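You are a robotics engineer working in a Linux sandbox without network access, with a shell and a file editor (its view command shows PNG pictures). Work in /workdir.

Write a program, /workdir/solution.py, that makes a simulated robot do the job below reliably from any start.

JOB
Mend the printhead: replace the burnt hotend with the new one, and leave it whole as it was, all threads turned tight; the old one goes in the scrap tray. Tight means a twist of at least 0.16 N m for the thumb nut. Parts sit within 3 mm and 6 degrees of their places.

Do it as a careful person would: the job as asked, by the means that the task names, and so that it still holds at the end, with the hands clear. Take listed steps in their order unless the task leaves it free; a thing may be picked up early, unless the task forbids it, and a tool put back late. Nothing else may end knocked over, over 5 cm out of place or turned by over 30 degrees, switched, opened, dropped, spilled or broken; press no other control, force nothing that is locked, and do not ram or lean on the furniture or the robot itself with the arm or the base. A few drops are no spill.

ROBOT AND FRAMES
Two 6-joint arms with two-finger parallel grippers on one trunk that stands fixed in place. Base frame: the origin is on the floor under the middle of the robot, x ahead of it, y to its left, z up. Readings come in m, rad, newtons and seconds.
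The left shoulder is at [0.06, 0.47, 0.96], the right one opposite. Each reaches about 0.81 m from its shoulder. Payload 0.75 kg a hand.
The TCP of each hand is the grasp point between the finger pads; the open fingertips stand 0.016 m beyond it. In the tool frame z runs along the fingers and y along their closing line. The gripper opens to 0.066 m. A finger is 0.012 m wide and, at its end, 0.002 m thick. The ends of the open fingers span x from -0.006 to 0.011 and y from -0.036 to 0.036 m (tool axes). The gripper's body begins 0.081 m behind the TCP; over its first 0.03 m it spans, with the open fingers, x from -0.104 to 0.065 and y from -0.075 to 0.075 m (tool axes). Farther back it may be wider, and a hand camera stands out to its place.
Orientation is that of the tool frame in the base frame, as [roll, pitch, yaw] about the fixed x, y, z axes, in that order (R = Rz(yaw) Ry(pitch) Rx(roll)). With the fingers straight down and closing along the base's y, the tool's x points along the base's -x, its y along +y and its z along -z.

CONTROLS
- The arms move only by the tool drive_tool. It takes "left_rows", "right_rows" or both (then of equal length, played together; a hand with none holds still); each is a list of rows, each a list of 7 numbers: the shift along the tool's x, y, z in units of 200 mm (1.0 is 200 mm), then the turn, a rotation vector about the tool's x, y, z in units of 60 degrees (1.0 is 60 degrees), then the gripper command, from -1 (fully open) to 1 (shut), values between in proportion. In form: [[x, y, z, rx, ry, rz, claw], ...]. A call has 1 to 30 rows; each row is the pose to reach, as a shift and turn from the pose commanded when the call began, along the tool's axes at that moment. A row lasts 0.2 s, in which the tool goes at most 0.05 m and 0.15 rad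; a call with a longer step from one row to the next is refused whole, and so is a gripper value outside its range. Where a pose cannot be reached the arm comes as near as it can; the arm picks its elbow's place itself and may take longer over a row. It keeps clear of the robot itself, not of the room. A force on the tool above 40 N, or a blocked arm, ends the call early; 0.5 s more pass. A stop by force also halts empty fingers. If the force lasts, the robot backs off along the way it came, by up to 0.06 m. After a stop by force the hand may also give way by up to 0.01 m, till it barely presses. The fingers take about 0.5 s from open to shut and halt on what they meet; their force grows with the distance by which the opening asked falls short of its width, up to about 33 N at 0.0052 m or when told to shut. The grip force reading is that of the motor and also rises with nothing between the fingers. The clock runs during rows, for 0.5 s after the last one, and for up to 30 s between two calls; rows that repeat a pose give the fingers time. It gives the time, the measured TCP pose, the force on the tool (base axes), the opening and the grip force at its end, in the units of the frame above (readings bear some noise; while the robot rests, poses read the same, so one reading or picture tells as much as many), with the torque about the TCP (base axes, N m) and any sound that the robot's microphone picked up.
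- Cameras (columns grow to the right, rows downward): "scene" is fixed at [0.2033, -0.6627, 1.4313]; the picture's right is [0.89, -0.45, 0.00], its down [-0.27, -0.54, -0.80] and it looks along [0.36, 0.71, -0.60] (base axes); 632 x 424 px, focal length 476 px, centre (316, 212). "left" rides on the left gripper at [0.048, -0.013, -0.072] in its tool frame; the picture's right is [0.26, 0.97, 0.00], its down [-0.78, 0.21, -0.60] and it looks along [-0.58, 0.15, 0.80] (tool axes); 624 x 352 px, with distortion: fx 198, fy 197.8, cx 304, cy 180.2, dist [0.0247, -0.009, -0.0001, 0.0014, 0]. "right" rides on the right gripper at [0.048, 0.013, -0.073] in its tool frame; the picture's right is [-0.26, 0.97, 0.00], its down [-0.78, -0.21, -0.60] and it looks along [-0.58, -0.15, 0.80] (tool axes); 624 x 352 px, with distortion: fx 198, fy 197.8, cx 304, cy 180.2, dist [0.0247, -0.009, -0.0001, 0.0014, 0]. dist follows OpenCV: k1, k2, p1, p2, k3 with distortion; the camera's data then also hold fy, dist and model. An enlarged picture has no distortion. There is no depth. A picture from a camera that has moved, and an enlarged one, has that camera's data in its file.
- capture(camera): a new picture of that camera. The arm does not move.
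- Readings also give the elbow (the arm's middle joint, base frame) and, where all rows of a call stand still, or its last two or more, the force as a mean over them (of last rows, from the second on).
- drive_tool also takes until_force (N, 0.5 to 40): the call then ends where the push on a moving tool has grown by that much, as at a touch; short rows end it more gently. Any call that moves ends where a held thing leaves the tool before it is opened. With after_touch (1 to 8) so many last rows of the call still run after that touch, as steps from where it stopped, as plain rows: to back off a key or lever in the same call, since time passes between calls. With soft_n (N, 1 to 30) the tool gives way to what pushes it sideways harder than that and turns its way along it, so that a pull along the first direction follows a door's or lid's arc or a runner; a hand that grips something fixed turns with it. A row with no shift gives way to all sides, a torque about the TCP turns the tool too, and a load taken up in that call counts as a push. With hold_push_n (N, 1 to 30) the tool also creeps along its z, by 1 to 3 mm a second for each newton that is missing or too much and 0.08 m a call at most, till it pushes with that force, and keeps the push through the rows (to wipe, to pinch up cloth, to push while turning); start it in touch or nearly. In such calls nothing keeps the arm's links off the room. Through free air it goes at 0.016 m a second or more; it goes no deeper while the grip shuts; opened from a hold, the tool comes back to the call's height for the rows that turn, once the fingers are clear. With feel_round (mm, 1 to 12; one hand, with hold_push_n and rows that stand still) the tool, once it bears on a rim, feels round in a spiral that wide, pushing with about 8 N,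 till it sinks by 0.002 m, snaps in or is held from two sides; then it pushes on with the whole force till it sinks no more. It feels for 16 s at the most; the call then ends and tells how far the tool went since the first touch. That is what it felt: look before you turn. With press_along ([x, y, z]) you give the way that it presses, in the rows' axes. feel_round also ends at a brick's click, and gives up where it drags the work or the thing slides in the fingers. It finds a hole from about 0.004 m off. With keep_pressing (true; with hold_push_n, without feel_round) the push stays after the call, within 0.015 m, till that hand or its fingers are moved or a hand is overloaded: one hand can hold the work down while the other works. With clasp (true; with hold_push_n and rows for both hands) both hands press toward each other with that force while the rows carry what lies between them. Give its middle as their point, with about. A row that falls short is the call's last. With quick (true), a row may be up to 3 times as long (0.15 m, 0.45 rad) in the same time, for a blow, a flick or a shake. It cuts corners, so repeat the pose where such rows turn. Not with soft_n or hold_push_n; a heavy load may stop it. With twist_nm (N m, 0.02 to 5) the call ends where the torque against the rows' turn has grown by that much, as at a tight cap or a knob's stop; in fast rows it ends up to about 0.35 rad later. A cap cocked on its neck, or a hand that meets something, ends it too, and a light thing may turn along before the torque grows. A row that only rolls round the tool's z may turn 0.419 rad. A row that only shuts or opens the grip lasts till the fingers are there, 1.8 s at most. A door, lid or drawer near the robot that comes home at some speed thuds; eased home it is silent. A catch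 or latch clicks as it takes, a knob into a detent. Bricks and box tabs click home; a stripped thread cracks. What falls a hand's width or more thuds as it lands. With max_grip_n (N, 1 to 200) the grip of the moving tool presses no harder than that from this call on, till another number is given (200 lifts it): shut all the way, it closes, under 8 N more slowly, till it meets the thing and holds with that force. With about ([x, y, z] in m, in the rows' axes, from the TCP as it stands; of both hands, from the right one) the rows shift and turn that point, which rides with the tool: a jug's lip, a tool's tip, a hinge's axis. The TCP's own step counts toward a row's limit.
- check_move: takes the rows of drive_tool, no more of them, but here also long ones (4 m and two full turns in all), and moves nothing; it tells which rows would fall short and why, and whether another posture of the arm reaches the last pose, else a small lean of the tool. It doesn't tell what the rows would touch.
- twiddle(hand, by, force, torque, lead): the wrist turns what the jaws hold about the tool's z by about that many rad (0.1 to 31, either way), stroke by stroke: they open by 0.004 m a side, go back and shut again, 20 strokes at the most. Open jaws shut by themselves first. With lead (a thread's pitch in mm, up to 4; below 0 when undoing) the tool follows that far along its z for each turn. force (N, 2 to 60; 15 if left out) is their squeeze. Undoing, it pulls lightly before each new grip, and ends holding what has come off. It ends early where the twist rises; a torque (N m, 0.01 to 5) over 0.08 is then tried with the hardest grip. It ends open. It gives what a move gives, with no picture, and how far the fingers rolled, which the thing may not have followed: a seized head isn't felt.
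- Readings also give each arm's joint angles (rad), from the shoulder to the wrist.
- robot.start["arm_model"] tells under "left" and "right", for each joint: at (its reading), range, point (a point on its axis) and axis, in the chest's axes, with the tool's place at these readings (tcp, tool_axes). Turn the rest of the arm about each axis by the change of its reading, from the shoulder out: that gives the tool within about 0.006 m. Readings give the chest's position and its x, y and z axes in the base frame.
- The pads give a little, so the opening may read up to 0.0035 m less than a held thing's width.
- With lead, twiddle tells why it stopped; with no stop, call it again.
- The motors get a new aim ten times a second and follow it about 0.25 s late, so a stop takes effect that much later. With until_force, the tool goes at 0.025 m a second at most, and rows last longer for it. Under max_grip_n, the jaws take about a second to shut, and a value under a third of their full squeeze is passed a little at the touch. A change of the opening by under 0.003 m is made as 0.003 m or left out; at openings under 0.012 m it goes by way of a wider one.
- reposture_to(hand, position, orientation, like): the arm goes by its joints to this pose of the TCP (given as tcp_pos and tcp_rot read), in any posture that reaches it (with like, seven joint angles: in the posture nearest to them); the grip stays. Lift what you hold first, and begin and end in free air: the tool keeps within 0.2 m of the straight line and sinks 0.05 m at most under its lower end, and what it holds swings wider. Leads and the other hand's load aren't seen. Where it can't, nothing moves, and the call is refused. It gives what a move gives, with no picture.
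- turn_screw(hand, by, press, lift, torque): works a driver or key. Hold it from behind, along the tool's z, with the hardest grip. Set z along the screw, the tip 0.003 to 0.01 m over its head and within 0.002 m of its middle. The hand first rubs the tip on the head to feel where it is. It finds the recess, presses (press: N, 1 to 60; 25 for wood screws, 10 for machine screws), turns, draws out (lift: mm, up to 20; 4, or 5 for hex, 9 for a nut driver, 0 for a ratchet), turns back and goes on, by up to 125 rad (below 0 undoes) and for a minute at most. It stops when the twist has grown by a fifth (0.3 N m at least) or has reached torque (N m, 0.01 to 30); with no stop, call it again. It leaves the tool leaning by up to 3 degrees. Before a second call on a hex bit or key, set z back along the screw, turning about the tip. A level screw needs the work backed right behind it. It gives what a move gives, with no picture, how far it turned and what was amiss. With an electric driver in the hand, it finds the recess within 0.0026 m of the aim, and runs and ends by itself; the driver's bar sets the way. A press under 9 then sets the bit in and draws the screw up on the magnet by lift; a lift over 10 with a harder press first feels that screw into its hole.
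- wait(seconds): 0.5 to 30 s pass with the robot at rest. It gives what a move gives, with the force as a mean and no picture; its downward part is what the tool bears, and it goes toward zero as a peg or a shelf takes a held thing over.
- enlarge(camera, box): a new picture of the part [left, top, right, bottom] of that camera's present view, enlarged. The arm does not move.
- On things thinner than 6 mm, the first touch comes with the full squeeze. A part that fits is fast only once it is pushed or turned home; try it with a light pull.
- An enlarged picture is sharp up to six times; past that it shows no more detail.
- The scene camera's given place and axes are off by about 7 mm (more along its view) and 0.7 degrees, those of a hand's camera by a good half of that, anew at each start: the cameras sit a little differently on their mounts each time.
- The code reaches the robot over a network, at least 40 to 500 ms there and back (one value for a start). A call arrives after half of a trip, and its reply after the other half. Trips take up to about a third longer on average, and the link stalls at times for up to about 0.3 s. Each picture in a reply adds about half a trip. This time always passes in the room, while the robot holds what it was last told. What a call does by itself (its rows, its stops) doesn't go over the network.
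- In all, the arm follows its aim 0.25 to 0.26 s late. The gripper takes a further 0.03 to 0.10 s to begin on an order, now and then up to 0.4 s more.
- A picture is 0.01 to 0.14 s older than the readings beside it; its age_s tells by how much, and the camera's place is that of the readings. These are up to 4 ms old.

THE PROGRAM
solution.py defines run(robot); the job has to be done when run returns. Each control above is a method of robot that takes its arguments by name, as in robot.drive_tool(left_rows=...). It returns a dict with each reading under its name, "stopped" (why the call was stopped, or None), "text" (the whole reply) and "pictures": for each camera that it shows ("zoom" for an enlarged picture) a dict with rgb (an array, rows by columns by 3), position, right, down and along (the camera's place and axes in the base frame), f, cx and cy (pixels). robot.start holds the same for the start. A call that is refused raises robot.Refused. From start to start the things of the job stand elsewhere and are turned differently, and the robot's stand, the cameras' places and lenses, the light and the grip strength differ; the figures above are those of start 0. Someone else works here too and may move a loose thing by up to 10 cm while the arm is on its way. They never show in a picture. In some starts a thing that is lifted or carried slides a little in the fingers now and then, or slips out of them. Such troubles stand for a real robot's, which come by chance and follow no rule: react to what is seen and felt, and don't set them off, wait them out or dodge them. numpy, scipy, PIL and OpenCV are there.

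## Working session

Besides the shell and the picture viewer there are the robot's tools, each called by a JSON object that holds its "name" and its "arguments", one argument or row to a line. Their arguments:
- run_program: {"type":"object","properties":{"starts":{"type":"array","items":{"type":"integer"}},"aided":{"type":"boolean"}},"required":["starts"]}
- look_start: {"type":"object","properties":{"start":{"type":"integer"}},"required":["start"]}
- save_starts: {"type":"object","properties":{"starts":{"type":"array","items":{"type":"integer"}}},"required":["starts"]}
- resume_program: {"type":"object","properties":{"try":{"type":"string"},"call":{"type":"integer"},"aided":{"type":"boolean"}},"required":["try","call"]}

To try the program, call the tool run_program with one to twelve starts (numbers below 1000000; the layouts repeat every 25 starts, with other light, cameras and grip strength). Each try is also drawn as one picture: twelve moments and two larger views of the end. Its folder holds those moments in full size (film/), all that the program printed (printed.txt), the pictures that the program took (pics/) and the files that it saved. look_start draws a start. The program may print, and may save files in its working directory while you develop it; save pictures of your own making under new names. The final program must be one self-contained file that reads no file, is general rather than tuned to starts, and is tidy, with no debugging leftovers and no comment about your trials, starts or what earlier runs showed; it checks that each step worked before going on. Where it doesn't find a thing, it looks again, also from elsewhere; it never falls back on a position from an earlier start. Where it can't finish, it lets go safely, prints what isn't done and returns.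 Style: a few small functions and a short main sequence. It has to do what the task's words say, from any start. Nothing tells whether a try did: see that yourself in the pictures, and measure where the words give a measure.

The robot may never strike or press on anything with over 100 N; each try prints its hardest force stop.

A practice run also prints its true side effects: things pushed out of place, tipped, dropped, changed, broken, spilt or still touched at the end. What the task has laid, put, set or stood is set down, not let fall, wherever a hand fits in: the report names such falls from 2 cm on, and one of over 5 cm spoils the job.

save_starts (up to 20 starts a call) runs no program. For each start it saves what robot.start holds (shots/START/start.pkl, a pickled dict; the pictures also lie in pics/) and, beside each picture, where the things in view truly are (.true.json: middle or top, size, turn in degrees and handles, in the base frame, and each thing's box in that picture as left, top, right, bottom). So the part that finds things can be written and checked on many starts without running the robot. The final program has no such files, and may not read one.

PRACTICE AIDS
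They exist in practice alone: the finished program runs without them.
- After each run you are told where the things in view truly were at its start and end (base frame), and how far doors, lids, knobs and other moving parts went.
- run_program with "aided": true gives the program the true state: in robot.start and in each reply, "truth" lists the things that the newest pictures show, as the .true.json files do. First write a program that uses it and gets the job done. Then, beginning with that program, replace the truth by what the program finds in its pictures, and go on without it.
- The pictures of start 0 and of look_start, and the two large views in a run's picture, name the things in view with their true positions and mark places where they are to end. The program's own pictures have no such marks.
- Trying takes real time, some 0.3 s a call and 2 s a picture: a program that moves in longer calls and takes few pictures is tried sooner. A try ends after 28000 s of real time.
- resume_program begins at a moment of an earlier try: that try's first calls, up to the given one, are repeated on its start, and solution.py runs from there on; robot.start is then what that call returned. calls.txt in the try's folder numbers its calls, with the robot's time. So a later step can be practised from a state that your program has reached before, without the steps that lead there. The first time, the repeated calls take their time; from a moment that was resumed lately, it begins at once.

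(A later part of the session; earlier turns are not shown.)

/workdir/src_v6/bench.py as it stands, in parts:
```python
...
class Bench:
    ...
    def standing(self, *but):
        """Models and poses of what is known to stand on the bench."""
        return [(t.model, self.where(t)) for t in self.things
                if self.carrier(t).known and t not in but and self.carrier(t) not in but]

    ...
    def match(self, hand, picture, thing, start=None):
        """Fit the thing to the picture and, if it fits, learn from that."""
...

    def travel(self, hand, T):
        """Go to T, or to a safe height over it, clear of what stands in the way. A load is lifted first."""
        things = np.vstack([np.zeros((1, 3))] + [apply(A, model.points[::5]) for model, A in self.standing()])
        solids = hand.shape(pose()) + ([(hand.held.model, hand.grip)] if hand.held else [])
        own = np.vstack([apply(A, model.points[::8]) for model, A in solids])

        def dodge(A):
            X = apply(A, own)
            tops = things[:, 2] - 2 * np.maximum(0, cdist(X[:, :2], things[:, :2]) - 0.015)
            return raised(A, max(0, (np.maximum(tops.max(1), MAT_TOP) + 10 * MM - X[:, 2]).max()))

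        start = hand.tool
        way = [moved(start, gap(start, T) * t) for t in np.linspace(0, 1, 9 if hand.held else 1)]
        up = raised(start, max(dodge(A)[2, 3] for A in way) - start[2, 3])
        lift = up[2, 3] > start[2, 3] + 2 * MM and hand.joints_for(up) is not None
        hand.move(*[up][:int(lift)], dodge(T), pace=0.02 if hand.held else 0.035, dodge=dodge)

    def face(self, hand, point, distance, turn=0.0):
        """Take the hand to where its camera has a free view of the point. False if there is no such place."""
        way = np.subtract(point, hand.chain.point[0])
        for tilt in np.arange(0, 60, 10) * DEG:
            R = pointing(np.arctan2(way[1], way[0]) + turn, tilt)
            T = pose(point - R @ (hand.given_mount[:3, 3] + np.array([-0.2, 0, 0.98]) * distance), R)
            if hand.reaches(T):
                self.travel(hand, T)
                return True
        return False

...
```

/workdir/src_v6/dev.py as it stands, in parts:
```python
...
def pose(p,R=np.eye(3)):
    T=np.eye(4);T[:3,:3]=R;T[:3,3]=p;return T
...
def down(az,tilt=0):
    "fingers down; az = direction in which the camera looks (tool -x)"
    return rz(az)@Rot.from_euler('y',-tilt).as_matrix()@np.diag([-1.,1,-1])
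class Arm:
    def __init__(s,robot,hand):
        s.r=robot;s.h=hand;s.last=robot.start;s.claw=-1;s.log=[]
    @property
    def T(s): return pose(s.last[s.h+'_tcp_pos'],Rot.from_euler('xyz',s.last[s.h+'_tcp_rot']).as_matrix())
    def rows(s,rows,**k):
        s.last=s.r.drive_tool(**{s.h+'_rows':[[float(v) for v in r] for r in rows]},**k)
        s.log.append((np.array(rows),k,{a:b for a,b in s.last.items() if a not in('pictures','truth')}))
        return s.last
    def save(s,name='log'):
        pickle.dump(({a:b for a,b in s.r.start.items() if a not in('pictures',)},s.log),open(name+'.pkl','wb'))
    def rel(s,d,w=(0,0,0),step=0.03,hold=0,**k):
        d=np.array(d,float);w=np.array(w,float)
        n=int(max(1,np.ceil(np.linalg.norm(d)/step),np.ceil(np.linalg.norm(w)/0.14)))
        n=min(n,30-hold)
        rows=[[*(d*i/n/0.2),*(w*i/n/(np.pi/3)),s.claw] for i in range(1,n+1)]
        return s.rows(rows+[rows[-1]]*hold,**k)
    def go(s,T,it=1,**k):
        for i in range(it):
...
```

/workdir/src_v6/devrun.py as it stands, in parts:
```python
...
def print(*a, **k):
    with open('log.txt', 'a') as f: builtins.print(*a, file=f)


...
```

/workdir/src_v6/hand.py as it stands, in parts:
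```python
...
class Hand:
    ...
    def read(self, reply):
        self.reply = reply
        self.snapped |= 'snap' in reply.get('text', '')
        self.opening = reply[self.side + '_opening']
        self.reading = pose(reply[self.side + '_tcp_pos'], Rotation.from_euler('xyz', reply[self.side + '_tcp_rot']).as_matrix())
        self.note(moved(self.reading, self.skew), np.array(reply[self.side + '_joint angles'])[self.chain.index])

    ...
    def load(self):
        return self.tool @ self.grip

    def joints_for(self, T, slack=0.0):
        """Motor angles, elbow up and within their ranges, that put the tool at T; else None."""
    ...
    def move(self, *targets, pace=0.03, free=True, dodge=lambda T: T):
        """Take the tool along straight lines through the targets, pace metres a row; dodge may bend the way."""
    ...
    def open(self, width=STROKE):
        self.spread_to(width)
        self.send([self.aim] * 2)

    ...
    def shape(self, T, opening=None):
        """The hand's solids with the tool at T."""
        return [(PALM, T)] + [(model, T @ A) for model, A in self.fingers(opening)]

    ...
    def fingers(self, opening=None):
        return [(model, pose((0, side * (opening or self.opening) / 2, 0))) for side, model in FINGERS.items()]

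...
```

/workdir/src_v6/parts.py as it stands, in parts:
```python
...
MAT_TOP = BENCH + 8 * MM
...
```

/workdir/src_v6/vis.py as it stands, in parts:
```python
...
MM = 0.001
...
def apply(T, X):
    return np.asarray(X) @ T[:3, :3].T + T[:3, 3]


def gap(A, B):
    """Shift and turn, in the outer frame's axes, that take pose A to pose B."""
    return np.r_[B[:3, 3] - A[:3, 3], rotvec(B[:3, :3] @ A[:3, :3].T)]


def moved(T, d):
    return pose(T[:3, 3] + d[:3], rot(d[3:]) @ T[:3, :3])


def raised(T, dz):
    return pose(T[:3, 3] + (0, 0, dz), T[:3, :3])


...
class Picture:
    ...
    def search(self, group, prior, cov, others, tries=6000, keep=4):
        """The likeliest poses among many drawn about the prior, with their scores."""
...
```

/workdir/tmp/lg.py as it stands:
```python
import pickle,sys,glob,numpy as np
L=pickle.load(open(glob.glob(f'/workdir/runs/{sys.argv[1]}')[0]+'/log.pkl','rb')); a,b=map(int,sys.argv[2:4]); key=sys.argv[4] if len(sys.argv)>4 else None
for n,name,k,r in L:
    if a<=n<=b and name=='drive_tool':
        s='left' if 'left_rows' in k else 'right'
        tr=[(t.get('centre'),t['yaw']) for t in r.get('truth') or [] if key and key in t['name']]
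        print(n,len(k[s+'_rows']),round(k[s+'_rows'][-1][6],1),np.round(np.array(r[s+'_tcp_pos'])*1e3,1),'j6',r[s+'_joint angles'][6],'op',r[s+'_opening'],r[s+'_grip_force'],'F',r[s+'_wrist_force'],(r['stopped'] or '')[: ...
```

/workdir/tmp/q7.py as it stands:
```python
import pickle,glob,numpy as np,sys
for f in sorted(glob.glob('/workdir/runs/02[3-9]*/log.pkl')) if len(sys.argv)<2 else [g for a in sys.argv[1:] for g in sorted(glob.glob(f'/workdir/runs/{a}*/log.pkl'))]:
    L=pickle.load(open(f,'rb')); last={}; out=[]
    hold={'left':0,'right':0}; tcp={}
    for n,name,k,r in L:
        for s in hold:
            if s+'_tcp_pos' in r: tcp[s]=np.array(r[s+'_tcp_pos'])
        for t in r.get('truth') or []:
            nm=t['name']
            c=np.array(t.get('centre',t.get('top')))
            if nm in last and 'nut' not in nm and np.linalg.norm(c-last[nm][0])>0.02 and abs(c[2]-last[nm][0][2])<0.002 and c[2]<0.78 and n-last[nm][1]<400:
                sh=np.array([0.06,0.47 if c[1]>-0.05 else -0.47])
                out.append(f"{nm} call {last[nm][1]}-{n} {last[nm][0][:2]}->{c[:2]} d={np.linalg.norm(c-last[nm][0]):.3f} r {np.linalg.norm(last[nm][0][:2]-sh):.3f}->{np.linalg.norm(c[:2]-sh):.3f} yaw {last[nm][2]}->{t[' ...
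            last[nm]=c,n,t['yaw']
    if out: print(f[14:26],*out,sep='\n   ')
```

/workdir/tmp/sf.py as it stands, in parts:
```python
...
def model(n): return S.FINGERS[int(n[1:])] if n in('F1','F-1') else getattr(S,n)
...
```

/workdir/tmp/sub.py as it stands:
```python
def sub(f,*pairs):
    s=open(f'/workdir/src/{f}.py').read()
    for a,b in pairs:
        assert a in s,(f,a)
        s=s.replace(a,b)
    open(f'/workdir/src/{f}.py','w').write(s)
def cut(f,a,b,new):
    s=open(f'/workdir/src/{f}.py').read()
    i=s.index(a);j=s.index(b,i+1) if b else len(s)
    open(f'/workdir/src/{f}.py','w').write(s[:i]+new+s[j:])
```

{"name": "run_program", "arguments": {
  "starts": [8,11,17,18,19,20,21,22,23,24],
  "aided": true
}}

```text
start 8: the program ran to its end; ended at 1044 s after 535 calls; force stops 0; side effects: none; picture: runs/039_start8/film.png
truly, at the start (base frame, m): print head stand middle [0.579, 0.365, 0.782], turned -66.0 degrees; new hotend middle [0.644, 0.031, 0.76], turned 94.0 degrees; clamp plate middle [0.575, 0.374, 0.788], turned -66.0 degrees; heat sink fan middle [0.575, 0.374, 0.799], turned -66.0 degrees; fan guard middle [0.575, 0.374, 0.811], turned -66.0 degrees; air duct middle [0.559, 0.41, 0.776], turned -66.0 degrees; thumb nut middle [0.601, 0.364, 0.821], turned -66.0 degrees; thumb nut middle [0.548, 0.384, 0.821], turned -66.0 degrees; burnt hotend middle [0.572, 0.381, 0.772], turned 137.0 degrees; scrap tray top [0.656, -0.351, 0.752], turned -88.0 degrees; print head board middle [0.58, -0.158, 0.744], turned -88.0 degrees
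truly, at the end (base frame, m): print head stand middle [0.591, 0.382, 0.782], turned -73.0 degrees; clamp plate middle [0.588, 0.392, 0.788], turned -73.0 degrees; heat sink fan middle [0.588, 0.392, 0.799], turned -73.0 degrees; fan guard middle [0.588, 0.392, 0.811], turned -73.0 degrees; air duct middle [0.577, 0.429, 0.776], turned -73.0 degrees; thumb nut middle [0.613, 0.378, 0.821], turned 164.0 degrees; thumb nut middle [0.563, 0.405, 0.821], turned -49.0 degrees; burnt hotend middle [0.649, -0.353, 0.764], turned -154.0 degrees; scrap tray top [0.656, -0.351, 0.752], turned -88.0 degrees; scrap tray middle [0.656, -0.351, 0.763], turned -88.0 degrees; print head board middle [0.58, -0.159, 0.744], turned -88.0 degrees; print head leaflet middle [0.862, -0.15, 0.873], turned -90.0 degrees
DONE 535 1043.8

start 11: the program ran to its end; ended at 1152 s after 528 calls; force stops 0; side effects: none; picture: runs/039_start11/film.png
truly, at the start (base frame, m): print head stand middle [0.517, 0.355, 0.782], turned -66.0 degrees; new hotend middle [0.651, 0.047, 0.76], turned 92.0 degrees; clamp plate middle [0.513, 0.364, 0.788], turned -66.0 degrees; heat sink fan middle [0.513, 0.364, 0.799], turned -66.0 degrees; fan guard middle [0.513, 0.364, 0.811], turned -66.0 degrees; air duct middle [0.497, 0.4, 0.776], turned -66.0 degrees; thumb nut middle [0.539, 0.354, 0.821], turned -66.0 degrees; thumb nut middle [0.487, 0.374, 0.821], turned -66.0 degrees; burnt hotend middle [0.51, 0.371, 0.772], turned 136.0 degrees; scrap tray top [0.654, -0.335, 0.752], turned -89.0 degrees; print head board middle [0.583, -0.141, 0.744], turned -89.0 degrees
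truly, at the end (base frame, m): print head stand middle [0.516, 0.358, 0.782], turned -67.0 degrees; new hotend middle [0.509, 0.374, 0.772], turned -46.0 degrees; clamp plate middle [0.512, 0.367, 0.788], turned -67.0 degrees; heat sink fan middle [0.512, 0.367, 0.799], turned -67.0 degrees; fan guard middle [0.512, 0.367, 0.811], turned 23.0 degrees; air duct middle [0.497, 0.403, 0.776], turned -67.0 degrees; thumb nut middle [0.538, 0.357, 0.821], turned -40.0 degrees; thumb nut middle [0.486, 0.378, 0.821], turned -37.0 degrees; burnt hotend middle [0.652, -0.331, 0.764], turned 116.0 degrees; scrap tray top [0.654, -0.335, 0.752], turned -89.0 degrees; scrap tray middle [0.654, -0.335, 0.763], turned -89.0 degrees; print head board middle [0.583, -0.141, 0.744], turned -89.0 degrees; print head leaflet middle [0.854, -0.14, 0.873], turned -89.0 degrees
DONE 528 1151.8

start 17: the program ran to its end; ended at 1160 s after 562 calls; force stops 0; side effects: none; picture: runs/039_start17/film.png
truly, at the start (base frame, m): print head stand middle [0.514, 0.286, 0.782], turned -65.0 degrees; new hotend middle [0.657, 0.065, 0.76], turned 93.0 degrees; clamp plate middle [0.51, 0.295, 0.788], turned -65.0 degrees; heat sink fan middle [0.51, 0.295, 0.799], turned -65.0 degrees; fan guard middle [0.51, 0.295, 0.811], turned -65.0 degrees; air duct middle [0.494, 0.33, 0.776], turned -65.0 degrees; thumb nut middle [0.537, 0.285, 0.821], turned -65.0 degrees; thumb nut middle [0.484, 0.304, 0.821], turned -65.0 degrees; burnt hotend middle [0.507, 0.301, 0.772], turned 138.0 degrees; scrap tray top [0.667, -0.317, 0.752], turned -89.0 degrees; print head board middle [0.592, -0.124, 0.744], turned -89.0 degrees
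truly, at the end (base frame, m): print head stand middle [0.525, 0.302, 0.782], turned -67.0 degrees; clamp plate middle [0.521, 0.311, 0.788], turned -67.0 degrees; heat sink fan middle [0.521, 0.311, 0.799], turned -67.0 degrees; fan guard middle [0.521, 0.311, 0.811], turned -67.0 degrees; air duct middle [0.505, 0.347, 0.776], turned -67.0 degrees; thumb nut middle [0.547, 0.301, 0.821], turned -19.0 degrees; thumb nut middle [0.494, 0.322, 0.821], turned -22.0 degrees; burnt hotend middle [0.663, -0.316, 0.764], turned 172.0 degrees; scrap tray top [0.667, -0.317, 0.752], turned -89.0 degrees; scrap tray middle [0.667, -0.317, 0.763], turned -89.0 degrees; print head board middle [0.592, -0.124, 0.744], turned -89.0 degrees; print head leaflet middle [0.862, -0.15, 0.873], turned -90.0 degrees
DONE 562 1159.5

start 18: the program ran to its end; ended at 1124 s after 551 calls; force stops 0; side effects: none; picture: runs/039_start18/film.png
truly, at the start (base frame, m): print head stand middle [0.556, 0.349, 0.782], turned -118.0 degrees; new hotend middle [0.645, 0.039, 0.76], turned 95.0 degrees; clamp plate middle [0.561, 0.358, 0.788], turned -118.0 degrees; heat sink fan middle [0.561, 0.358, 0.799], turned -118.0 degrees; fan guard middle [0.561, 0.358, 0.811], turned -118.0 degrees; air duct middle [0.58, 0.392, 0.776], turned -118.0 degrees; thumb nut middle [0.569, 0.331, 0.821], turned -118.0 degrees; thumb nut middle [0.553, 0.385, 0.821], turned -118.0 degrees; scrap tray top [0.662, -0.342, 0.752], turned -87.0 degrees; print head board middle [0.583, -0.151, 0.744], turned -87.0 degrees
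truly, at the end (base frame, m): print head stand middle [0.543, 0.353, 0.782], turned -123.0 degrees; clamp plate middle [0.549, 0.362, 0.788], turned -123.0 degrees; heat sink fan middle [0.549, 0.361, 0.799], turned -124.0 degrees; fan guard middle [0.549, 0.361, 0.811], turned -123.0 degrees; air duct middle [0.57, 0.394, 0.776], turned -123.0 degrees; thumb nut middle [0.554, 0.333, 0.821], turned -147.0 degrees; thumb nut middle [0.543, 0.389, 0.821], turned -151.0 degrees; burnt hotend middle [0.664, -0.34, 0.764], turned 15.0 degrees; scrap tray top [0.662, -0.342, 0.752], turned -87.0 degrees; scrap tray middle [0.662, -0.342, 0.763], turned -87.0 degrees; print head board middle [0.583, -0.151, 0.744], turned -87.0 degrees; print head leaflet middle [0.863, -0.158, 0.873], turned -90.0 degrees
DONE 551 1124.2

start 19: the program ran to its end; ended at 973 s after 527 calls; force stops 0; side effects: none; picture: runs/039_start19/film.png
truly, at the start (base frame, m): print head stand middle [0.57, 0.381, 0.782], turned -130.0 degrees; new hotend middle [0.644, 0.048, 0.76], turned 93.0 degrees; clamp plate middle [0.577, 0.389, 0.788], turned -130.0 degrees; heat sink fan middle [0.577, 0.389, 0.799], turned -130.0 degrees; fan guard middle [0.577, 0.389, 0.811], turned -130.0 degrees; air duct middle [0.602, 0.419, 0.776], turned -130.0 degrees; thumb nut middle [0.579, 0.361, 0.821], turned -130.0 degrees; thumb nut middle [0.574, 0.417, 0.821], turned -130.0 degrees; scrap tray top [0.654, -0.334, 0.752], turned -89.0 degrees; print head board middle [0.579, -0.141, 0.744], turned -89.0 degrees
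truly, at the end (base frame, m): print head stand middle [0.57, 0.382, 0.782], turned -130.0 degrees; new hotend middle [0.581, 0.394, 0.772], turned 97.0 degrees; clamp plate middle [0.577, 0.39, 0.788], turned -130.0 degrees; heat sink fan middle [0.577, 0.389, 0.799], turned -130.0 degrees; fan guard middle [0.577, 0.389, 0.811], turned -130.0 degrees; air duct middle [0.602, 0.419, 0.776], turned -130.0 degrees; thumb nut middle [0.579, 0.361, 0.821], turned -158.0 degrees; thumb nut middle [0.574, 0.418, 0.821], turned -170.0 degrees; burnt hotend middle [0.644, -0.332, 0.764], turned 175.0 degrees; scrap tray top [0.654, -0.334, 0.752], turned -89.0 degrees; scrap tray middle [0.654, -0.334, 0.763], turned -89.0 degrees; print head board middle [0.579, -0.141, 0.744], turned -89.0 degrees; print head leaflet middle [0.852, -0.108, 0.873], turned -89.0 degrees
DONE 527 973.1

start 20: the program ran to its end; ended at 1310 s after 577 calls; force stops 0; side effects: none; picture: runs/039_start20/film.png
truly, at the start (base frame, m): print head stand middle [0.516, 0.284, 0.782], turned -100.0 degrees; new hotend middle [0.647, 0.044, 0.76], turned 92.0 degrees; clamp plate middle [0.517, 0.294, 0.788], turned -100.0 degrees; heat sink fan middle [0.517, 0.294, 0.799], turned -100.0 degrees; fan guard middle [0.517, 0.294, 0.811], turned -100.0 degrees; air duct middle [0.524, 0.333, 0.776], turned -100.0 degrees; thumb nut middle [0.534, 0.271, 0.821], turned -100.0 degrees; thumb nut middle [0.501, 0.317, 0.821], turned -100.0 degrees; scrap tray top [0.65, -0.338, 0.752], turned -90.0 degrees; print head board middle [0.578, -0.143, 0.744], turned -90.0 degrees
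truly, at the end (base frame, m): print head stand middle [0.521, 0.287, 0.782], turned -103.0 degrees; clamp plate middle [0.523, 0.297, 0.788], turned -103.0 degrees; heat sink fan middle [0.523, 0.296, 0.799], turned -103.0 degrees; fan guard middle [0.523, 0.296, 0.811], turned -103.0 degrees; air duct middle [0.532, 0.334, 0.776], turned -103.0 degrees; thumb nut middle [0.538, 0.272, 0.821], turned 116.0 degrees; thumb nut middle [0.508, 0.321, 0.821], turned -108.0 degrees; burnt hotend middle [0.646, -0.334, 0.764], turned 136.0 degrees; scrap tray top [0.65, -0.338, 0.752], turned -90.0 degrees; scrap tray middle [0.65, -0.338, 0.763], turned -90.0 degrees; print head board middle [0.578, -0.143, 0.744], turned -90.0 degrees; print head leaflet middle [0.856, -0.175, 0.873], turned -91.0 degrees
DONE 577 1309.6

start 21: the program ran to its end; ended at 1000 s after 552 calls; force stops 0; side effects: none; picture: runs/039_start21/film.png
truly, at the start (base frame, m): print head stand middle [0.583, 0.28, 0.782], turned -105.0 degrees; new hotend middle [0.651, 0.061, 0.76], turned 93.0 degrees; clamp plate middle [0.585, 0.289, 0.788], turned -105.0 degrees; heat sink fan middle [0.585, 0.289, 0.799], turned -105.0 degrees; fan guard middle [0.585, 0.289, 0.811], turned -105.0 degrees; air duct middle [0.596, 0.327, 0.776], turned -105.0 degrees; thumb nut middle [0.599, 0.265, 0.821], turned -105.0 degrees; thumb nut middle [0.571, 0.314, 0.821], turned -105.0 degrees; scrap tray top [0.659, -0.32, 0.752], turned -89.0 degrees; print head board middle [0.585, -0.127, 0.744], turned -89.0 degrees
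truly, at the end (base frame, m): print head stand middle [0.582, 0.286, 0.782], turned -106.0 degrees; clamp plate middle [0.586, 0.295, 0.788], turned -106.0 degrees; heat sink fan middle [0.586, 0.295, 0.799], turned -105.0 degrees; fan guard middle [0.586, 0.295, 0.811], turned -106.0 degrees; air duct middle [0.596, 0.333, 0.776], turned -105.0 degrees; thumb nut middle [0.599, 0.271, 0.821], turned -158.0 degrees; thumb nut middle [0.571, 0.32, 0.821], turned -116.0 degrees; burnt hotend middle [0.652, -0.32, 0.764], turned -174.0 degrees; scrap tray top [0.659, -0.32, 0.752], turned -89.0 degrees; scrap tray middle [0.659, -0.32, 0.763], turned -89.0 degrees; print head board middle [0.585, -0.127, 0.744], turned -89.0 degrees; print head leaflet middle [0.86, -0.113, 0.873], turned -91.0 degrees
DONE 552 999.7

start 22: the program ran to its end; ended at 1041 s after 559 calls; force stops 0; side effects: none; picture: runs/039_start22/film.png
truly, at the start (base frame, m): print head stand middle [0.567, 0.366, 0.782], turned -74.0 degrees; new hotend middle [0.658, 0.059, 0.76], turned 90.0 degrees; clamp plate middle [0.564, 0.375, 0.788], turned -74.0 degrees; heat sink fan middle [0.564, 0.375, 0.799], turned -74.0 degrees; fan guard middle [0.564, 0.375, 0.811], turned -74.0 degrees; air duct middle [0.553, 0.413, 0.776], turned -74.0 degrees; thumb nut middle [0.589, 0.362, 0.821], turned -74.0 degrees; thumb nut middle [0.539, 0.389, 0.821], turned -74.0 degrees; burnt hotend middle [0.562, 0.382, 0.772], turned -32.0 degrees; scrap tray top [0.644, -0.323, 0.752], turned -92.0 degrees; print head board middle [0.581, -0.126, 0.744], turned -92.0 degrees
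truly, at the end (base frame, m): print head stand middle [0.612, 0.391, 0.782], turned -103.0 degrees; clamp plate middle [0.614, 0.401, 0.788], turned -103.0 degrees; heat sink fan middle [0.614, 0.401, 0.799], turned -102.0 degrees; fan guard middle [0.614, 0.401, 0.811], turned -103.0 degrees; air duct middle [0.623, 0.439, 0.776], turned -103.0 degrees; thumb nut middle [0.629, 0.377, 0.821], turned -78.0 degrees; thumb nut middle [0.599, 0.425, 0.821], turned -131.0 degrees; burnt hotend middle [0.642, -0.322, 0.764], turned 153.0 degrees; scrap tray top [0.644, -0.323, 0.752], turned -92.0 degrees; scrap tray middle [0.644, -0.323, 0.763], turned -92.0 degrees; print head board middle [0.581, -0.126, 0.744], turned -92.0 degrees; print head leaflet middle [0.859, -0.14, 0.873], turned -89.0 degrees
DONE 559 1041.2

start 23: the program ran to its end; ended at 1069 s after 549 calls; force stops 0; side effects: none; picture: runs/039_start23/film.png
truly, at the start (base frame, m): print head stand middle [0.575, 0.448, 0.782], turned -119.0 degrees; new hotend middle [0.643, 0.069, 0.76], turned 93.0 degrees; clamp plate middle [0.579, 0.456, 0.788], turned -119.0 degrees; heat sink fan middle [0.579, 0.456, 0.799], turned -119.0 degrees; fan guard middle [0.579, 0.456, 0.811], turned -119.0 degrees; air duct middle [0.598, 0.49, 0.776], turned -119.0 degrees; thumb nut middle [0.587, 0.429, 0.821], turned -119.0 degrees; thumb nut middle [0.572, 0.484, 0.821], turned -119.0 degrees; scrap tray top [0.647, -0.313, 0.752], turned -89.0 degrees; print head board middle [0.575, -0.119, 0.744], turned -89.0 degrees
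truly, at the end (base frame, m): print head stand middle [0.575, 0.45, 0.782], turned -118.0 degrees; clamp plate middle [0.58, 0.458, 0.788], turned -118.0 degrees; heat sink fan middle [0.58, 0.459, 0.799], turned -118.0 degrees; fan guard middle [0.58, 0.458, 0.811], turned -118.0 degrees; air duct middle [0.598, 0.493, 0.776], turned -118.0 degrees; thumb nut middle [0.588, 0.431, 0.821], turned -160.0 degrees; thumb nut middle [0.572, 0.486, 0.821], turned -156.0 degrees; burnt hotend middle [0.643, -0.313, 0.764], turned -167.0 degrees; scrap tray top [0.647, -0.313, 0.752], turned -89.0 degrees; scrap tray middle [0.647, -0.313, 0.763], turned -89.0 degrees; print head board middle [0.575, -0.119, 0.744], turned -89.0 degrees; print head leaflet middle [0.844, -0.137, 0.873], turned -91.0 degrees
DONE 549 1069.2

start 24: the program ran to its end; ended at 907 s after 497 calls; force stops 0; side effects: none; picture: runs/039_start24/film.png
truly, at the start (base frame, m): print head stand middle [0.517, 0.344, 0.782], turned -64.0 degrees; new hotend middle [0.65, 0.063, 0.76], turned 91.0 degrees; clamp plate middle [0.513, 0.353, 0.788], turned -64.0 degrees; heat sink fan middle [0.513, 0.353, 0.799], turned -64.0 degrees; fan guard middle [0.513, 0.353, 0.811], turned -64.0 degrees; air duct middle [0.496, 0.388, 0.776], turned -64.0 degrees; thumb nut middle [0.54, 0.344, 0.821], turned -64.0 degrees; thumb nut middle [0.486, 0.362, 0.821], turned -64.0 degrees; burnt hotend middle [0.51, 0.359, 0.772], turned 139.0 degrees; scrap tray top [0.645, -0.319, 0.752], turned -91.0 degrees; print head board middle [0.578, -0.123, 0.744], turned -91.0 degrees
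truly, at the end (base frame, m): print head stand middle [0.514, 0.348, 0.782], turned -64.0 degrees; new hotend middle [0.507, 0.364, 0.772], turned 82.0 degrees; clamp plate middle [0.51, 0.357, 0.788], turned -64.0 degrees; heat sink fan middle [0.51, 0.357, 0.799], turned -64.0 degrees; fan guard middle [0.51, 0.357, 0.811], turned -64.0 degrees; air duct middle [0.493, 0.393, 0.776], turned -64.0 degrees; thumb nut middle [0.536, 0.348, 0.821], turned -35.0 degrees; thumb nut middle [0.483, 0.367, 0.821], turned -36.0 degrees; burnt hotend middle [0.639, -0.32, 0.764], turned -158.0 degrees; scrap tray top [0.645, -0.319, 0.752], turned -91.0 degrees; scrap tray middle [0.645, -0.319, 0.763], turned -91.0 degrees; print head board middle [0.578, -0.123, 0.744], turned -91.0 degrees; print head leaflet middle [0.855, -0.187, 0.873], turned -90.0 degrees
DONE 497 906.9
```

```bash
cd /workdir; for s in 8 11 17 18 19 20 21 22 23 24; do echo "-- $s"; awk '/^===/{step=$0} /Trying again|  # /{ if ($0 !~ /twist|snap|click/) print step " | " substr($0,1,150)}' runs/039_start$s/log.txt; grep -c "^  dip" runs/039_start$s/log.txt; done; grep -h "wring T\|wring F" runs/039_*/log.txt | cut -c1-120
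```

```text
-- 8
=== 3 take_off fan guard | Trying again: the stand is not where it was.
=== 6 take_off air duct |   # 184 ['heard: pop']
=== 14 tighten thumb nut |   # 436 ['stopped in row 15 (left hand): the torque grew by the amount asked; the commanded pose is now the measured one']
=== 15 tighten thumb nut |   # 507 ['stopped in row 14 (left hand): the torque grew by the amount asked; the commanded pose is now the measured one']
7
-- 11
=== 6 take_off air duct |   # 153 ['heard: pop']
=== 13 put_on fan guard |   # 336 ['stopped in row 9 (left hand): the held thing left the tool; the commanded pose is now the measured one']
=== 13 put_on fan guard | Trying again: stopped in row 9 (left hand): the held thing left the tool; the commanded pose is now the measured one.
=== 14 tighten thumb nut |   # 411 ['stopped in row 14 (left hand): the torque grew by the amount asked; the commanded pose is now the measured one']
=== 15 tighten thumb nut | Trying again: the thumb nut is not where it was.
=== 15 tighten thumb nut |   # 510 ['stopped in row 13 (left hand): the torque grew by the amount asked; the commanded pose is now the measured one']
7
-- 17
=== 3 take_off fan guard | Trying again: the stand is not where it was.
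=== 6 take_off air duct |   # 162 ['heard: pop']
=== 9 put_on new hotend |   # 234 ['stopped in row 7 (left hand): the held thing left the tool; the commanded pose is now the measured one']
=== 9 put_on new hotend | Trying again: stopped in row 7 (left hand): the held thing left the tool; the commanded pose is now the measured one.
=== 14 tighten thumb nut |   # 471 ['stopped in row 13 (left hand): the torque grew by the amount asked; the commanded pose is now the measured one']
=== 15 tighten thumb nut |   # 538 ['stopped in row 15 (left hand): the torque grew by the amount asked; the commanded pose is now the measured one']
7
-- 18
=== 6 take_off air duct |   # 153 ['heard: pop']
=== 14 tighten thumb nut | Trying again: the fingers lost the thumb nut.
=== 14 tighten thumb nut |   # 433 ['stopped in row 4 (left hand): the torque grew by the amount asked; the commanded pose is now the measured one']
=== 14 tighten thumb nut |   # 457 ['stopped in row 4 (left hand): the torque grew by the amount asked; the commanded pose is now the measured one']
=== 15 tighten thumb nut |   # 524 ['stopped in row 14 (left hand): the torque grew by the amount asked; the commanded pose is now the measured one']
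7
-- 19
=== 5 take_off clamp plate |   # 139 ['stopped in row 8 (left hand): the held thing left the tool; the commanded pose is now the measured one']
=== 5 take_off clamp plate | Trying again: stopped in row 8 (left hand): the held thing left the tool; the commanded pose is now the measured one.
=== 6 take_off air duct |   # 155 ['heard: pop']
=== 14 tighten thumb nut |   # 431 ['stopped in row 15 (left hand): the torque grew by the amount asked; the commanded pose is now the measured one']
=== 15 tighten thumb nut |   # 504 ['stopped in row 13 (left hand): the torque grew by the amount asked; the commanded pose is now the measured one']
7
-- 20
=== 6 take_off air duct |   # 162 ['heard: pop']
=== 6 take_off air duct | Trying again: the air duct is not where it was.
=== 12 put_on fan | Trying again: the fan is not where it was.
=== 14 tighten thumb nut |   # 498 ['stopped in row 15 (left hand): the torque grew by the amount asked; the commanded pose is now the measured one']
=== 15 tighten thumb nut |   # 559 ['stopped in row 13 (left hand): the torque grew by the amount asked; the commanded pose is now the measured one']
8
-- 21
=== 6 take_off air duct |   # 161 ['heard: pop']
=== 14 tighten thumb nut |   # 431 ['stopped in row 15 (left hand): the torque grew by the amount asked; the commanded pose is now the measured one']
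=== 14 tighten thumb nut |   # 453 ['stopped in row 4 (left hand): the torque grew by the amount asked; the commanded pose is now the measured one']
=== 15 tighten thumb nut |   # 526 ['stopped in row 13 (left hand): the torque grew by the amount asked; the commanded pose is now the measured one']
10
-- 22
=== 3 take_off fan guard | Trying again: the stand is not where it was.
=== 6 take_off air duct |   # 183 ['heard: pop']
=== 14 tighten thumb nut |   # 457 ['stopped in row 14 (left hand): the torque grew by the amount asked; the commanded pose is now the measured one']
=== 15 tighten thumb nut |   # 528 ['stopped in row 4 (left hand): the held thing left the tool; the commanded pose is now the measured one']
7
-- 23
=== 6 take_off air duct |   # 161 ['heard: pop']
=== 14 tighten thumb nut |   # 449 ['stopped in row 15 (left hand): the torque grew by the amount asked; the commanded pose is now the measured one']
=== 15 tighten thumb nut |   # 526 ['stopped in row 14 (left hand): the torque grew by the amount asked; the commanded pose is now the measured one']
7
-- 24
=== 6 take_off air duct |   # 155 ['heard: pop']
=== 14 tighten thumb nut |   # 402 ['stopped in row 13 (left hand): the torque grew by the amount asked; the commanded pose is now the measured one']
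=== 15 tighten thumb nut |   # 478 ['stopped in row 13 (left hand): the torque grew by the amount asked; the commanded pose is now the measured one']
7
    wring True [0.04, -0.01, -0.03, 0.01, 0.01, 0.21, 0.2, 0.14, 0.19, 0.2, 0.21, 0.29, 0.3]
    wring True [-0.03, 0.01, 0.01, 0.01, 0.02, -0.03, 0.23, 0.23, 0.24, 0.25, 0.29, 0.29]
    wring True [0.01, 0.0, -0.04, -0.03, -0.05, 0.02, 0.1, 0.21, 0.26, 0.23, 0.28, 0.29]
    wring True [-0.01, 0.0, -0.05, 0.04, 0.04, 0.21, 0.18, 0.17, 0.2, 0.27, 0.25, 0.32, 0.3]
    wring False [0.0, 0.13, 0.12, 0.16, 0.15, 0.18, 0.22, 0.18, 0.2, 0.23, 0.22, 0.26, 0.3]
    wring True [-0.05, 0.04, -0.01, -0.02, 0.01, 0.0, 0.05, 0.25, 0.21, 0.26, 0.33, 0.32]
    wring True [0.08, -0.04, 0.04, 0.02, 0.04, -0.02, 0.13, 0.21, 0.26, 0.25, 0.28, 0.25, 0.35]
    wring True [0.01, 0.02, -0.01, 0.01, 0.13, 0.13, 0.18, 0.14, 0.17, 0.24, 0.23, 0.3, 0.29]
    wring True [0.0, -0.01, 0.05, -0.03, 0.13, 0.22, 0.24, 0.26, 0.26, 0.26, 0.31, 0.33]
    wring True [-0.03, 0.01, 0.01, 0.04, -0.05, 0.0, 0.0, 0.02, 0.23, 0.24, 0.29, 0.32]
    wring True [-0.02, 0.01, -0.02, 0.04, -0.04, -0.01, -0.04, 0.16, 0.22, 0.24, 0.31, 0.28]
    wring False [-0.03, 0.12, 0.16, 0.09, 0.19, 0.18, 0.21, 0.21, 0.19, 0.19, 0.17, 0.19, 0.24]
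    wring True [-0.01, -0.01, 0.02, 0.05, 0.0, -0.03, 0.01, 0.01, 0.24, 0.2, 0.28, 0.29]
    wring True [0.03, -0.01, -0.02, 0.03, -0.01, 0.18, 0.17, 0.2, 0.24, 0.25, 0.33, 0.3]
    wring True [-0.08, 0.01, 0.0, -0.01, 0.0, 0.01, -0.01, 0.19, 0.22, 0.22, 0.3, 0.3]
    wring True [0.04, 0.01, 0.03, 0.05, 0.01, 0.05, 0.0, 0.04, 0.13, 0.19, 0.23, 0.29, 0.32]
    wring True [-0.01, 0.08, 0.11, 0.21, 0.21, 0.21, 0.25, 0.25, 0.24, 0.26, 0.21, 0.3, 0.33]
    wring True [0.01, 0.04, 0.06, 0.02, 0.01, 0.21, 0.23, 0.24, 0.26, 0.26, 0.33, 0.28]
    wring True [-0.01, -0.05, 0.02, -0.03, 0.03, 0.03, 0.2, 0.26, 0.12, 0.23, 0.24, 0.3, 0.32]
    wring True [0.01, 0.04, 0.03, 0.02, 0.01, 0.01, 0.02, -0.03, 0.01, 0.24, 0.31, 0.33]
    wring True [-0.01, -0.13, 0.0, 0.01, 0.01, 0.27, 0.28, 0.25, 0.19, 0.22, 0.25, 0.3]
    wring True [0.05, 0.15, 0.17, 0.23, 0.26, 0.26, 0.19, 0.2, 0.17, 0.21, 0.13, 0.28, 0.33]
```

```bash
cd /workdir && cat > tmp/q13.py <<'E'
"where the stand moves"
import pickle,glob,numpy as np,sys,re
for f in [g for a in sys.argv[1:] for g in sorted(glob.glob(f'/workdir/runs/{a}*/log.pkl'))]:
    L=pickle.load(open(f,'rb')); last=None; out=[]
    marks=[];step=''
    for l in open(f[:-3]+'txt'):
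        if l.startswith('==='): step=l[4:].strip()
        m=re.match(r'> (\w+) call (\d+)',l)
        if m and m[1]!='sight': marks.append((int(m[2]),step+'/'+m[1]))
    for n,name,k,r in L:
        for t in r.get('truth') or []:
            if t['name']=='print head stand':
                c=np.array([*t['centre'][:2],t['yaw']/1000])*1e3
                if last is not None and np.abs(c-last).max()>2.5: out.append(f"{n} {[m for a,m in marks if a<n][-1:]} {(c-last).round()}")
                last=c
    print(f[14:26],*out,sep='\n   ')
E
python3 tmp/q13.py 039
```

```text
039_start11/
039_start17/
   96 ['3 take_off fan guard/pick_up'] [32. 22. -2.]
   99 ['3 take_off fan guard/recover'] [-20.  -9.   1.]
039_start18/
   420 ['14 tighten thumb nut/do_up'] [-10.  -1.  -6.]
039_start19/
039_start20/
   102 ['3 take_off fan guard/pick_up'] [ 4.  1. -2.]
039_start21/
039_start22/
   108 ['3 take_off fan guard/pick_up'] [ 43.  20. -26.]
   529 ['15 tighten thumb nut/wring'] [ 5.  1. -3.]
039_start23/
039_start24/
039_start8/l
   110 ['3 take_off fan guard/pick_up'] [35. 20. -7.]
   113 ['3 take_off fan guard/recover'] [-21.  -7.   1.]
   184 ['6 take_off air duct/pick_up'] [-4.  0.  1.]
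```

```bash
cd /workdir && python3 tmp/lg.py 039_start17 92 103 stand | cut -c1-170; sed -n '/=== 3 /,/checkpoint 4/p' runs/039_start17/log.txt | cut -c1-150 | head -16; python3 tmp/lg.py 039_start8 106 116 stand | cut -c1-170;  sed -n '/=== 3 /,/checkpoint 4/p' runs/039_start8/log.txt | cut -c1-150 | head -12; python3 tmp/lg.py 039_start22 104 114 stand | cut -c1-170
```

```text
92 8 1.0 [430.6 229.3 761. ] j6 2.615 op 0.0221 31.2 F [-2.0, 1.1, 0.0]  ([0.514, 0.286, 0.782], -65.0)
93 2 -0.1 [431.1 229.7 761.1] j6 2.618 op 0.0361 0.1 F [-0.6, 0.9, -0.4]  ([0.514, 0.286, 0.782], -65.0)
94 6 -0.1 [431.6 230.  788.8] j6 2.616 op 0.0361 0.1 F [0.2, -0.4, -1.3]  ([0.514, 0.286, 0.782], -65.0)
96 8 -1.0 [504.9 287.1 850.5] j6 2.391 op 0.0652 0.0 F [0.3, -5.7, 1.7]  ([0.546, 0.308, 0.797], -67.0)
98 2 -1.0 [504.9 287.6 850.6] j6 2.391 op 0.0652 0.0 F [-0.2, -4.9, 0.6]  ([0.546, 0.308, 0.798], -67.0)
99 6 -1.0 [506.4 290.6 877.6] j6 2.393 op 0.0661 0.1 F [7.5, -3.0, 0.1]  ([0.526, 0.299, 0.782], -66.0)
100 2 -1.0 [506.4 290.6 877.5] j6 2.393 op 0.0661 0.0 F [8.5, -4.0, 0.2]  ([0.526, 0.299, 0.782], -66.0)
101 2 -1.0 [ 591.3 -326.6  993.8] j6 0.054 op 0.0661 0.0 F [0.6, 0.1, 0.2]  ([0.526, 0.299, 0.782], -66.0)
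102 2 -1.0 [ 591.3 -326.6  993.8] j6 0.054 op 0.0661 0.2 F [0.1, -0.5, 0.1]  ([0.526, 0.299, 0.782], -66.0)
103 23 -1.0 [500.6 317.4 980.9] j6 -0.002 op 0.0661 0.0 F [5.8, -1.5, 1.8]  ([0.526, 0.299, 0.782], -66.0)
=== 3 take_off fan guard
> pick_up call 95 t=249.5 left fan guard
  match 97 stand 0.28 [ 4.28 -0.55  2.41] [-0.17 -0.63 -0.01] f=314
  match 97 stand 0.27 [5.8  1.06 1.41] [-0.1  -0.23 -2.61] f=314
  match 97 stand 0.37 [35.04 29.66 -0.25] [ 0.01 -0.22  1.13] f=314
> recover call 97 t=252.3 left
> recover call 100 t=259.6 right
Trying again: the stand is not where it was.
  survey 104 stand [array([536., 260., 796.]), array([561., 271., 796.])]
  match 105 stand 0.97 [ 0.01 -0.09  0.57] [ 0.18 -0.13 -0.01] f=292
  recognise 105 stand [536. 260. 796.] True 0 [([0.526, 0.299, 0.782], 0)]
> pick_up call 105 t=267.3 left fan guard
  match 107 stand 0.94 [-0.77 -0.59 -0.08] [ 0.12  0.   -0.07] f=333
  match 109 stand 0.95 [ 0.05 -0.24 -0.14] [-0.02 -0.    0.03] f=305
  match 116 stand 0.90 [-0.29  0.2   0.46] [0.02 0.04 0.19] f=329
  load 117 fan guard 0.99 [-0.16 -0.06 -0.3 ] [-0.1   0.22 -0.16] open 0.0532
106 9 1.0 [489.7 324.8 761.2] j6 2.332 op 0.0224 31.5 F [-4.2, 2.2, -0.6]  ([0.579, 0.365, 0.782], -66.0)
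107 2 -0.1 [489.8 324.7 761.3] j6 2.332 op 0.0364 0.0 F [-2.7, 1.0, -0.4]  ([0.579, 0.365, 0.782], -66.0)
108 6 -0.1 [489.2 325.4 789.5] j6 2.328 op 0.0364 0.1 F [-1.6, 0.3, -1.2]  ([0.579, 0.365, 0.782], -66.0)
110 8 -1.0 [569.8 372.  851.3] j6 2.166 op 0.0652 0.1 F [-11.9, -0.9, -0.8]  ([0.614, 0.385, 0.797], -73.0)
112 2 -1.0 [570.5 372.2 852.3] j6 2.166 op 0.0655 0.0 F [-2.9, -2.0, 0.0]  ([0.615, 0.385, 0.797], -73.0)
113 6 -1.0 [572.7 374.5 876.7] j6 2.168 op 0.0661 0.1 F [2.3, -0.6, -1.0]  ([0.594, 0.378, 0.782], -72.0)
114 2 -1.0 [572.4 374.7 876.9] j6 2.168 op 0.0661 0.1 F [-0.5, 0.0, -2.1]  ([0.594, 0.378, 0.782], -72.0)
115 2 -1.0 [ 585.  -313.1  993.4] j6 -0.052 op 0.0661 0.2 F [-0.2, 0.2, -0.6]  ([0.594, 0.378, 0.782], -72.0)
116 2 -1.0 [ 585.  -313.1  993.4] j6 -0.052 op 0.0661 0.1 F [0.5, 0.6, -0.6]  ([0.594, 0.378, 0.782], -72.0)
=== 3 take_off fan guard
> pick_up call 109 t=276.3 left fan guard
  match 111 stand 0.32 [ 0.74  2.61 -0.81] [ 0.05 -0.01  0.24] f=334
  match 111 stand 0.37 [12.94  9.69  3.49] [-0.08 -0.73  1.89] f=334
  match 111 stand 0.44 [24.66 18.87 -0.93] [0.03 0.09 0.62] f=334
> recover call 111 t=278.8 left
> recover call 114 t=285.8 right
Trying again: the stand is not where it was.
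  survey 118 stand [array([599., 330., 796.]), array([625., 338., 796.])]
  match 119 stand 0.92 [ 0.07 -0.04  0.5 ] [ 0.09  0.18 -0.01] f=302
  recognise 119 stand [599. 330. 796.] True 0 [([0.594, 0.378, 0.782], 0)]
> pick_up call 119 t=292.9 left fan guard
104 8 1.0 [467.6 342.8 760. ] j6 2.168 op 0.0222 31.3 F [5.5, -2.4, -1.9]  ([0.567, 0.366, 0.782], -74.0)
105 2 -0.1 [467.5 342.9 760. ] j6 2.168 op 0.0361 0.0 F [6.0, -2.1, -1.9]  ([0.567, 0.366, 0.782], -74.0)
106 6 -0.1 [466.9 344.5 790.1] j6 2.161 op 0.0361 0.1 F [0.2, -0.2, -1.1]  ([0.567, 0.366, 0.782], -74.0)
108 8 -1.0 [562.3 379.3 852.1] j6 2.032 op 0.066 0.1 F [-3.5, 0.3, -0.8]  ([0.61, 0.386, 0.782], -100.0)
110 2 -1.0 [562.7 379.6 852.5] j6 2.033 op 0.066 0.0 F [4.0, -0.3, 0.0]  ([0.61, 0.386, 0.782], -100.0)
111 6 -1.0 [563.4 379.9 878. ] j6 2.037 op 0.066 0.0 F [4.0, -0.1, -0.1]  ([0.61, 0.386, 0.782], -100.0)
112 2 -1.0 [563.5 379.8 878. ] j6 2.037 op 0.066 0.1 F [4.9, -0.6, 0.0]  ([0.61, 0.386, 0.782], -100.0)
113 2 -1.0 [ 581.6 -329.1  992.8] j6 0.056 op 0.066 0.1 F [0.4, -0.2, 0.3]  ([0.61, 0.386, 0.782], -100.0)
114 2 -1.0 [ 581.6 -329.1  992.8] j6 0.056 op 0.066 0.1 F [0.3, 0.1, -0.1]  ([0.61, 0.386, 0.782], -100.0)
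```

```bash
cd /workdir && PYTHONPATH=tmp python3 - <<'E'
from sub import *
cut('bench','    def travel(','    def face(','''    def travel(self, hand, T):
        """Go to T, or to a safe height over it: first up, then across what stands in the way, then down."""
        things = np.vstack([np.zeros((1, 3))] + [apply(A, model.points[::5]) for model, A in self.standing()])
        solids = hand.shape(pose()) + ([(hand.held.model, hand.grip)] if hand.held else hand.fingers(hand.asked))
        own = np.vstack([apply(A, model.points[::8]) for model, A in solids])

        def lack(A):
            X = apply(A, own)
            tops = things[:, 2] - 2 * np.maximum(0, cdist(X[:, :2], things[:, :2]) - 0.015)
            return (np.maximum(tops.max(1), MAT_TOP) + 10 * MM - X[:, 2]).max()

        def dodge(A):
            return raised(A, max(0, lack(A)))

        start, way = hand.tool, gap(hand.tool, T)
        height = max(A[2, 3] + lack(A) for A in (moved(start, way * t) for t in np.linspace(0, 1, 20)))
        corners = [raised(A, height - A[2, 3]) for A in (start, dodge(T)) if A[2, 3] < height - 2 * MM]
        hand.move(*(A for A in corners if hand.joints_for(A) is not None), dodge(T),
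                  pace=0.02 if hand.held else 0.035, dodge=dodge)

''')
sub('hand',("""    @property
    def load(self):
""","""    @property
    def asked(self):
        \"\"\"The opening that the fingers are told to take.\"\"\"
        return (1 - self.claw) / 2 * self.STROKE

    @property
    def load(self):
"""))
E
sed -n '/=== 6 /,/checkpoint 7/p;/=== 12 /,/checkpoint 13/p' runs/039_start20/log.txt | cut -c1-170 | head -50; python3 tmp/q7.py 039
```

```text
=== 6 take_off air duct
> pick_up call 154 t=380.6 left air duct
  match 156 stand 0.91 [0.05 0.03 0.25] [-0.02  0.05  0.11] f=411
  match 158 stand 0.91 [-0.15  0.28  0.  ] [-0.01  0.08  0.08] f=324
  # 162 ['heard: pop']
  match 163 stand 0.93 [-0.02 -0.38 -0.2 ] [ 0.08  0.09 -0.23] f=320
  load 164 air duct 0.98 [0.03 0.05 0.11] [-0.28  0.4   0.1 ] open 0.0512
> set_down call 164 t=395.7 left
  load 166 air duct 0.99 [ 0.13 -0.1  -0.69] [ 0.27 -0.14  0.1 ] open 0.0512
  match 170 air duct 0.30 [-7.61 -7.43 -5.11] [0.11 0.84 1.58] f=838
  match 170 air duct 0.35 [-8.11 -8.21 -1.13] [0.03 0.33 5.01] f=838
  match 170 air duct 0.38 [-7.88 -9.31  2.47] [-0.09 -0.22  3.72] f=838
> recover call 170 t=408.4 left
> recover call 171 t=411.8 right
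Trying again: the air duct is not where it was.
  survey 175 air duct [array([618., 320., 762.]), array([651., 311., 762.])]
  recognise 176 air duct [651. 311. 762.] False False [([0.63, 0.312, 0.749], 90)]
  match 177 air duct 0.93 [-0.47  0.22  1.33] [-0.26  0.17 -0.08] f=852
  recognise 177 air duct [618. 320. 762.] True 91 [([0.63, 0.312, 0.749], 90)]
    air duct at [636.98 313.93 749.38] 62.4 | true ([0.63, 0.312, 0.749], 82.0, 90)
== checkpoint 7 call 177 time 418.8 cpu 32 02:48:01
=== 12 put_on fan
> pick_up call 374 t=856.8 left fan
  match 376 fan 0.00 [0. 0. 0.] [0. 0. 0.] f=551
  match 376 fan 0.00 [0. 0. 0.] [0. 0. 0.] f=551
  match 376 fan 0.11 [-32.73  -5.58  -0.12] [0.   0.07 0.21] f=551
> recover call 376 t=860.4 left
> recover call 379 t=867.8 right
Trying again: the fan is not where it was.
  survey 383 fan [array([580., 138., 750.]), array([670., 365., 750.])]
  match 384 fan 0.98 [ 0.08  0.01 -0.18] [-0.01  0.02  0.11] f=904
  recognise 384 fan [670. 365. 750.] True 0 [([0.666, 0.352, 0.747], 0)]
> pick_up call 384 t=875.1 left fan
  match 386 fan 0.96 [-0.25  0.06 -0.11] [0.02 0.01 0.03] f=515
  match 388 fan 0.98 [-0.05  0.12 -0.07] [0.02 0.01 0.01] f=493
  load 394 fan 0.93 [-0.33  0.01  0.19] [ 0.03  0.13 -0.2 ] open 0.0492
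> set_down call 394 t=896.5 left
  load 396 fan 0.99 [ 0.05  0.01 -0.07] [ 0.01  0.01 -0.02] open 0.0492
  match 400 fan 1.00 [ 0.45 -0.02 -0.18] [-0.01 -0.02 -0.11] f=518
> pick_up call 400 t=909.7 left fan
  match 403 fan 0.93 [-0.34  0.83  0.  ] [ 0.06  0.01 -0.01] f=537
  match 405 fan 0.90 [-0.14 -0.26 -0.  ] [ 0.   -0.01 -0.02] f=506
  load 413 fan 0.91 [-0.05  0.01 -0.21] [ 0.03 -0.1  -0.32] open 0.0492
> seat call 413 t=937.3 left fan
> sight call 415 t=948.5 left
  load 416 fan 0.99 [ 0.01  0.   -0.03] [-0.05  0.02 -0.06] open 0.0492
  match 417 stand 0.92 [-0.28 -0.06  0.15] [-0.01  0.06  0.02] f=356
    on stand [-1.06  0.51 41.38  0.23  0.14 -0.02] F [9.6, -2.8, -0.3]
  dip 423 fan before [-0.14 -0.01] h 11.1 after [-0.13 -0.01] [-1.09  0.34 -3.62] dq [-0.3 28.9  1.1  0.8 -1.8 -0.8] excess 7
> sight call 423 t=961.0 left
039_start11/
   fan guard call 335-336 [0.522 0.504]->[0.529 0.48 ] d=0.025 r 0.463->0.469 yaw -66.0->-53.0 tcp [0.5181 0.4589 0.8533]
039_start17/
   new hotend call 253-254 [0.623 0.08 ]->[0.475 0.099] d=0.149 r 0.685->0.557 yaw -110.0->162.0 tcp [0.4716 0.0998 0.7864]
039_start19/
   clamp plate call 296-297 [0.591 0.299]->[0.461 0.221] d=0.152 r 0.558->0.472 yaw -131.0->81.0 tcp [0.4618 0.2199 0.7755]
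039_start20/
   heat sink fan call 158-159 [0.588 0.411]->[0.66  0.354] d=0.092 r 0.531->0.611 yaw -102.0->-106.0 tcp [0.5318 0.3377 0.7965]
039_start22/
   air duct call 107-108 [0.554 0.413]->[0.618 0.434] d=0.067 r 0.497->0.559 yaw -74.0->-100.0 tcp [0.5623 0.3793 0.8521]
   burnt hotend call 107-108 [0.563 0.382]->[0.613 0.403] d=0.054 r 0.511->0.557 yaw 109.0->93.0 tcp [0.5623 0.3793 0.8521]
```

```bash
cd /workdir && python3 tmp/lg.py 039_start20 164 170 "duct" | cut -c1-170;  python3 tmp/lg.py 039_start20 164 170 "sink fan" | cut -c100-170; cat > tmp/q14.py <<'E'
import glob,re,numpy as np
out=[]
for d in sorted(glob.glob('/workdir/runs/0[23]9_*')):
    M={int(l.split()[0]):l for l in open(d+'/moves.txt')}
    L=open(d+'/log.txt').read().split('\n')
    for i,l in enumerate(L):
        if l.startswith('> set_down'):
            m=[x for x in L[i+1:i+3] if x.startswith('  load')]
            if not m: continue
            n=int(m[0].split()[1])+1
            if n in M: out.append((float(re.search(r'mm \[(.*?)\]',M[n])[1].split()[2])-1.5,d[14:],n,' '.join(m[0].split()[2:4])))
out.sort(); print(len(out),np.percentile([o[0] for o in out],[0,1,5,25,50,75,95,99])); print(out[:4],out[-8:])
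E
python3 tmp/q14.py
```

```text
165 14 1.0 [632.2 330.3 792.4] j6 1.618 op 0.0512 33.1 F [-0.7, 0.2, -0.1]  ([0.631, 0.326, 0.772], -102.0)
167 8 1.0 [638.4 328.  789.6] j6 1.618 op 0.0512 32.9 F [-5.0, 0.6, 10.0]  ([0.638, 0.323, 0.77], -102.0)
168 2 -1.0 [639.1 327.9 789.3] j6 1.618 op 0.0652 0.0 F [2.9, -0.5, 0.1]  ([0.63, 0.313, 0.75], 82.0)
169 7 -1.0 [640.7 327.5 818.6] j6 1.618 op 0.0652 0.0 F [1.4, -0.1, -1.1]  ([0.63, 0.312, 0.749], 82.0)
-106.0)
-105.0)
105.0)
-105.0)
184 [-4.8   -4.4   -2.455 -0.4    0.1    0.6    1.885  4.478]
[(-4.8, '039_start21', 208, 'burnt hotend'), (-4.4, '039_start23', 211, 'burnt hotend'), (-4.4, '039_start24', 203, 'burnt hotend'), (-4.1, '029_start12', 216, 'burnt hotend')] [(2.3, '029_start8', 188, 'burnt hotend'), (2.5, '039_start23', 185, 'burnt hotend'), (2.5, '039_start8', 231, 'burnt hotend'), (2.7, '029_start16', 192, 'burnt hotend'), (3.3, '029_start14', 241, 'burnt hotend'), (3.9000000000000004, '029_start12', 133, 'clamp plate'), (7.300000000000001, '029_start8', 252, 'new hotend'), (14.5, '039_start20', 167, 'air duct')]
```

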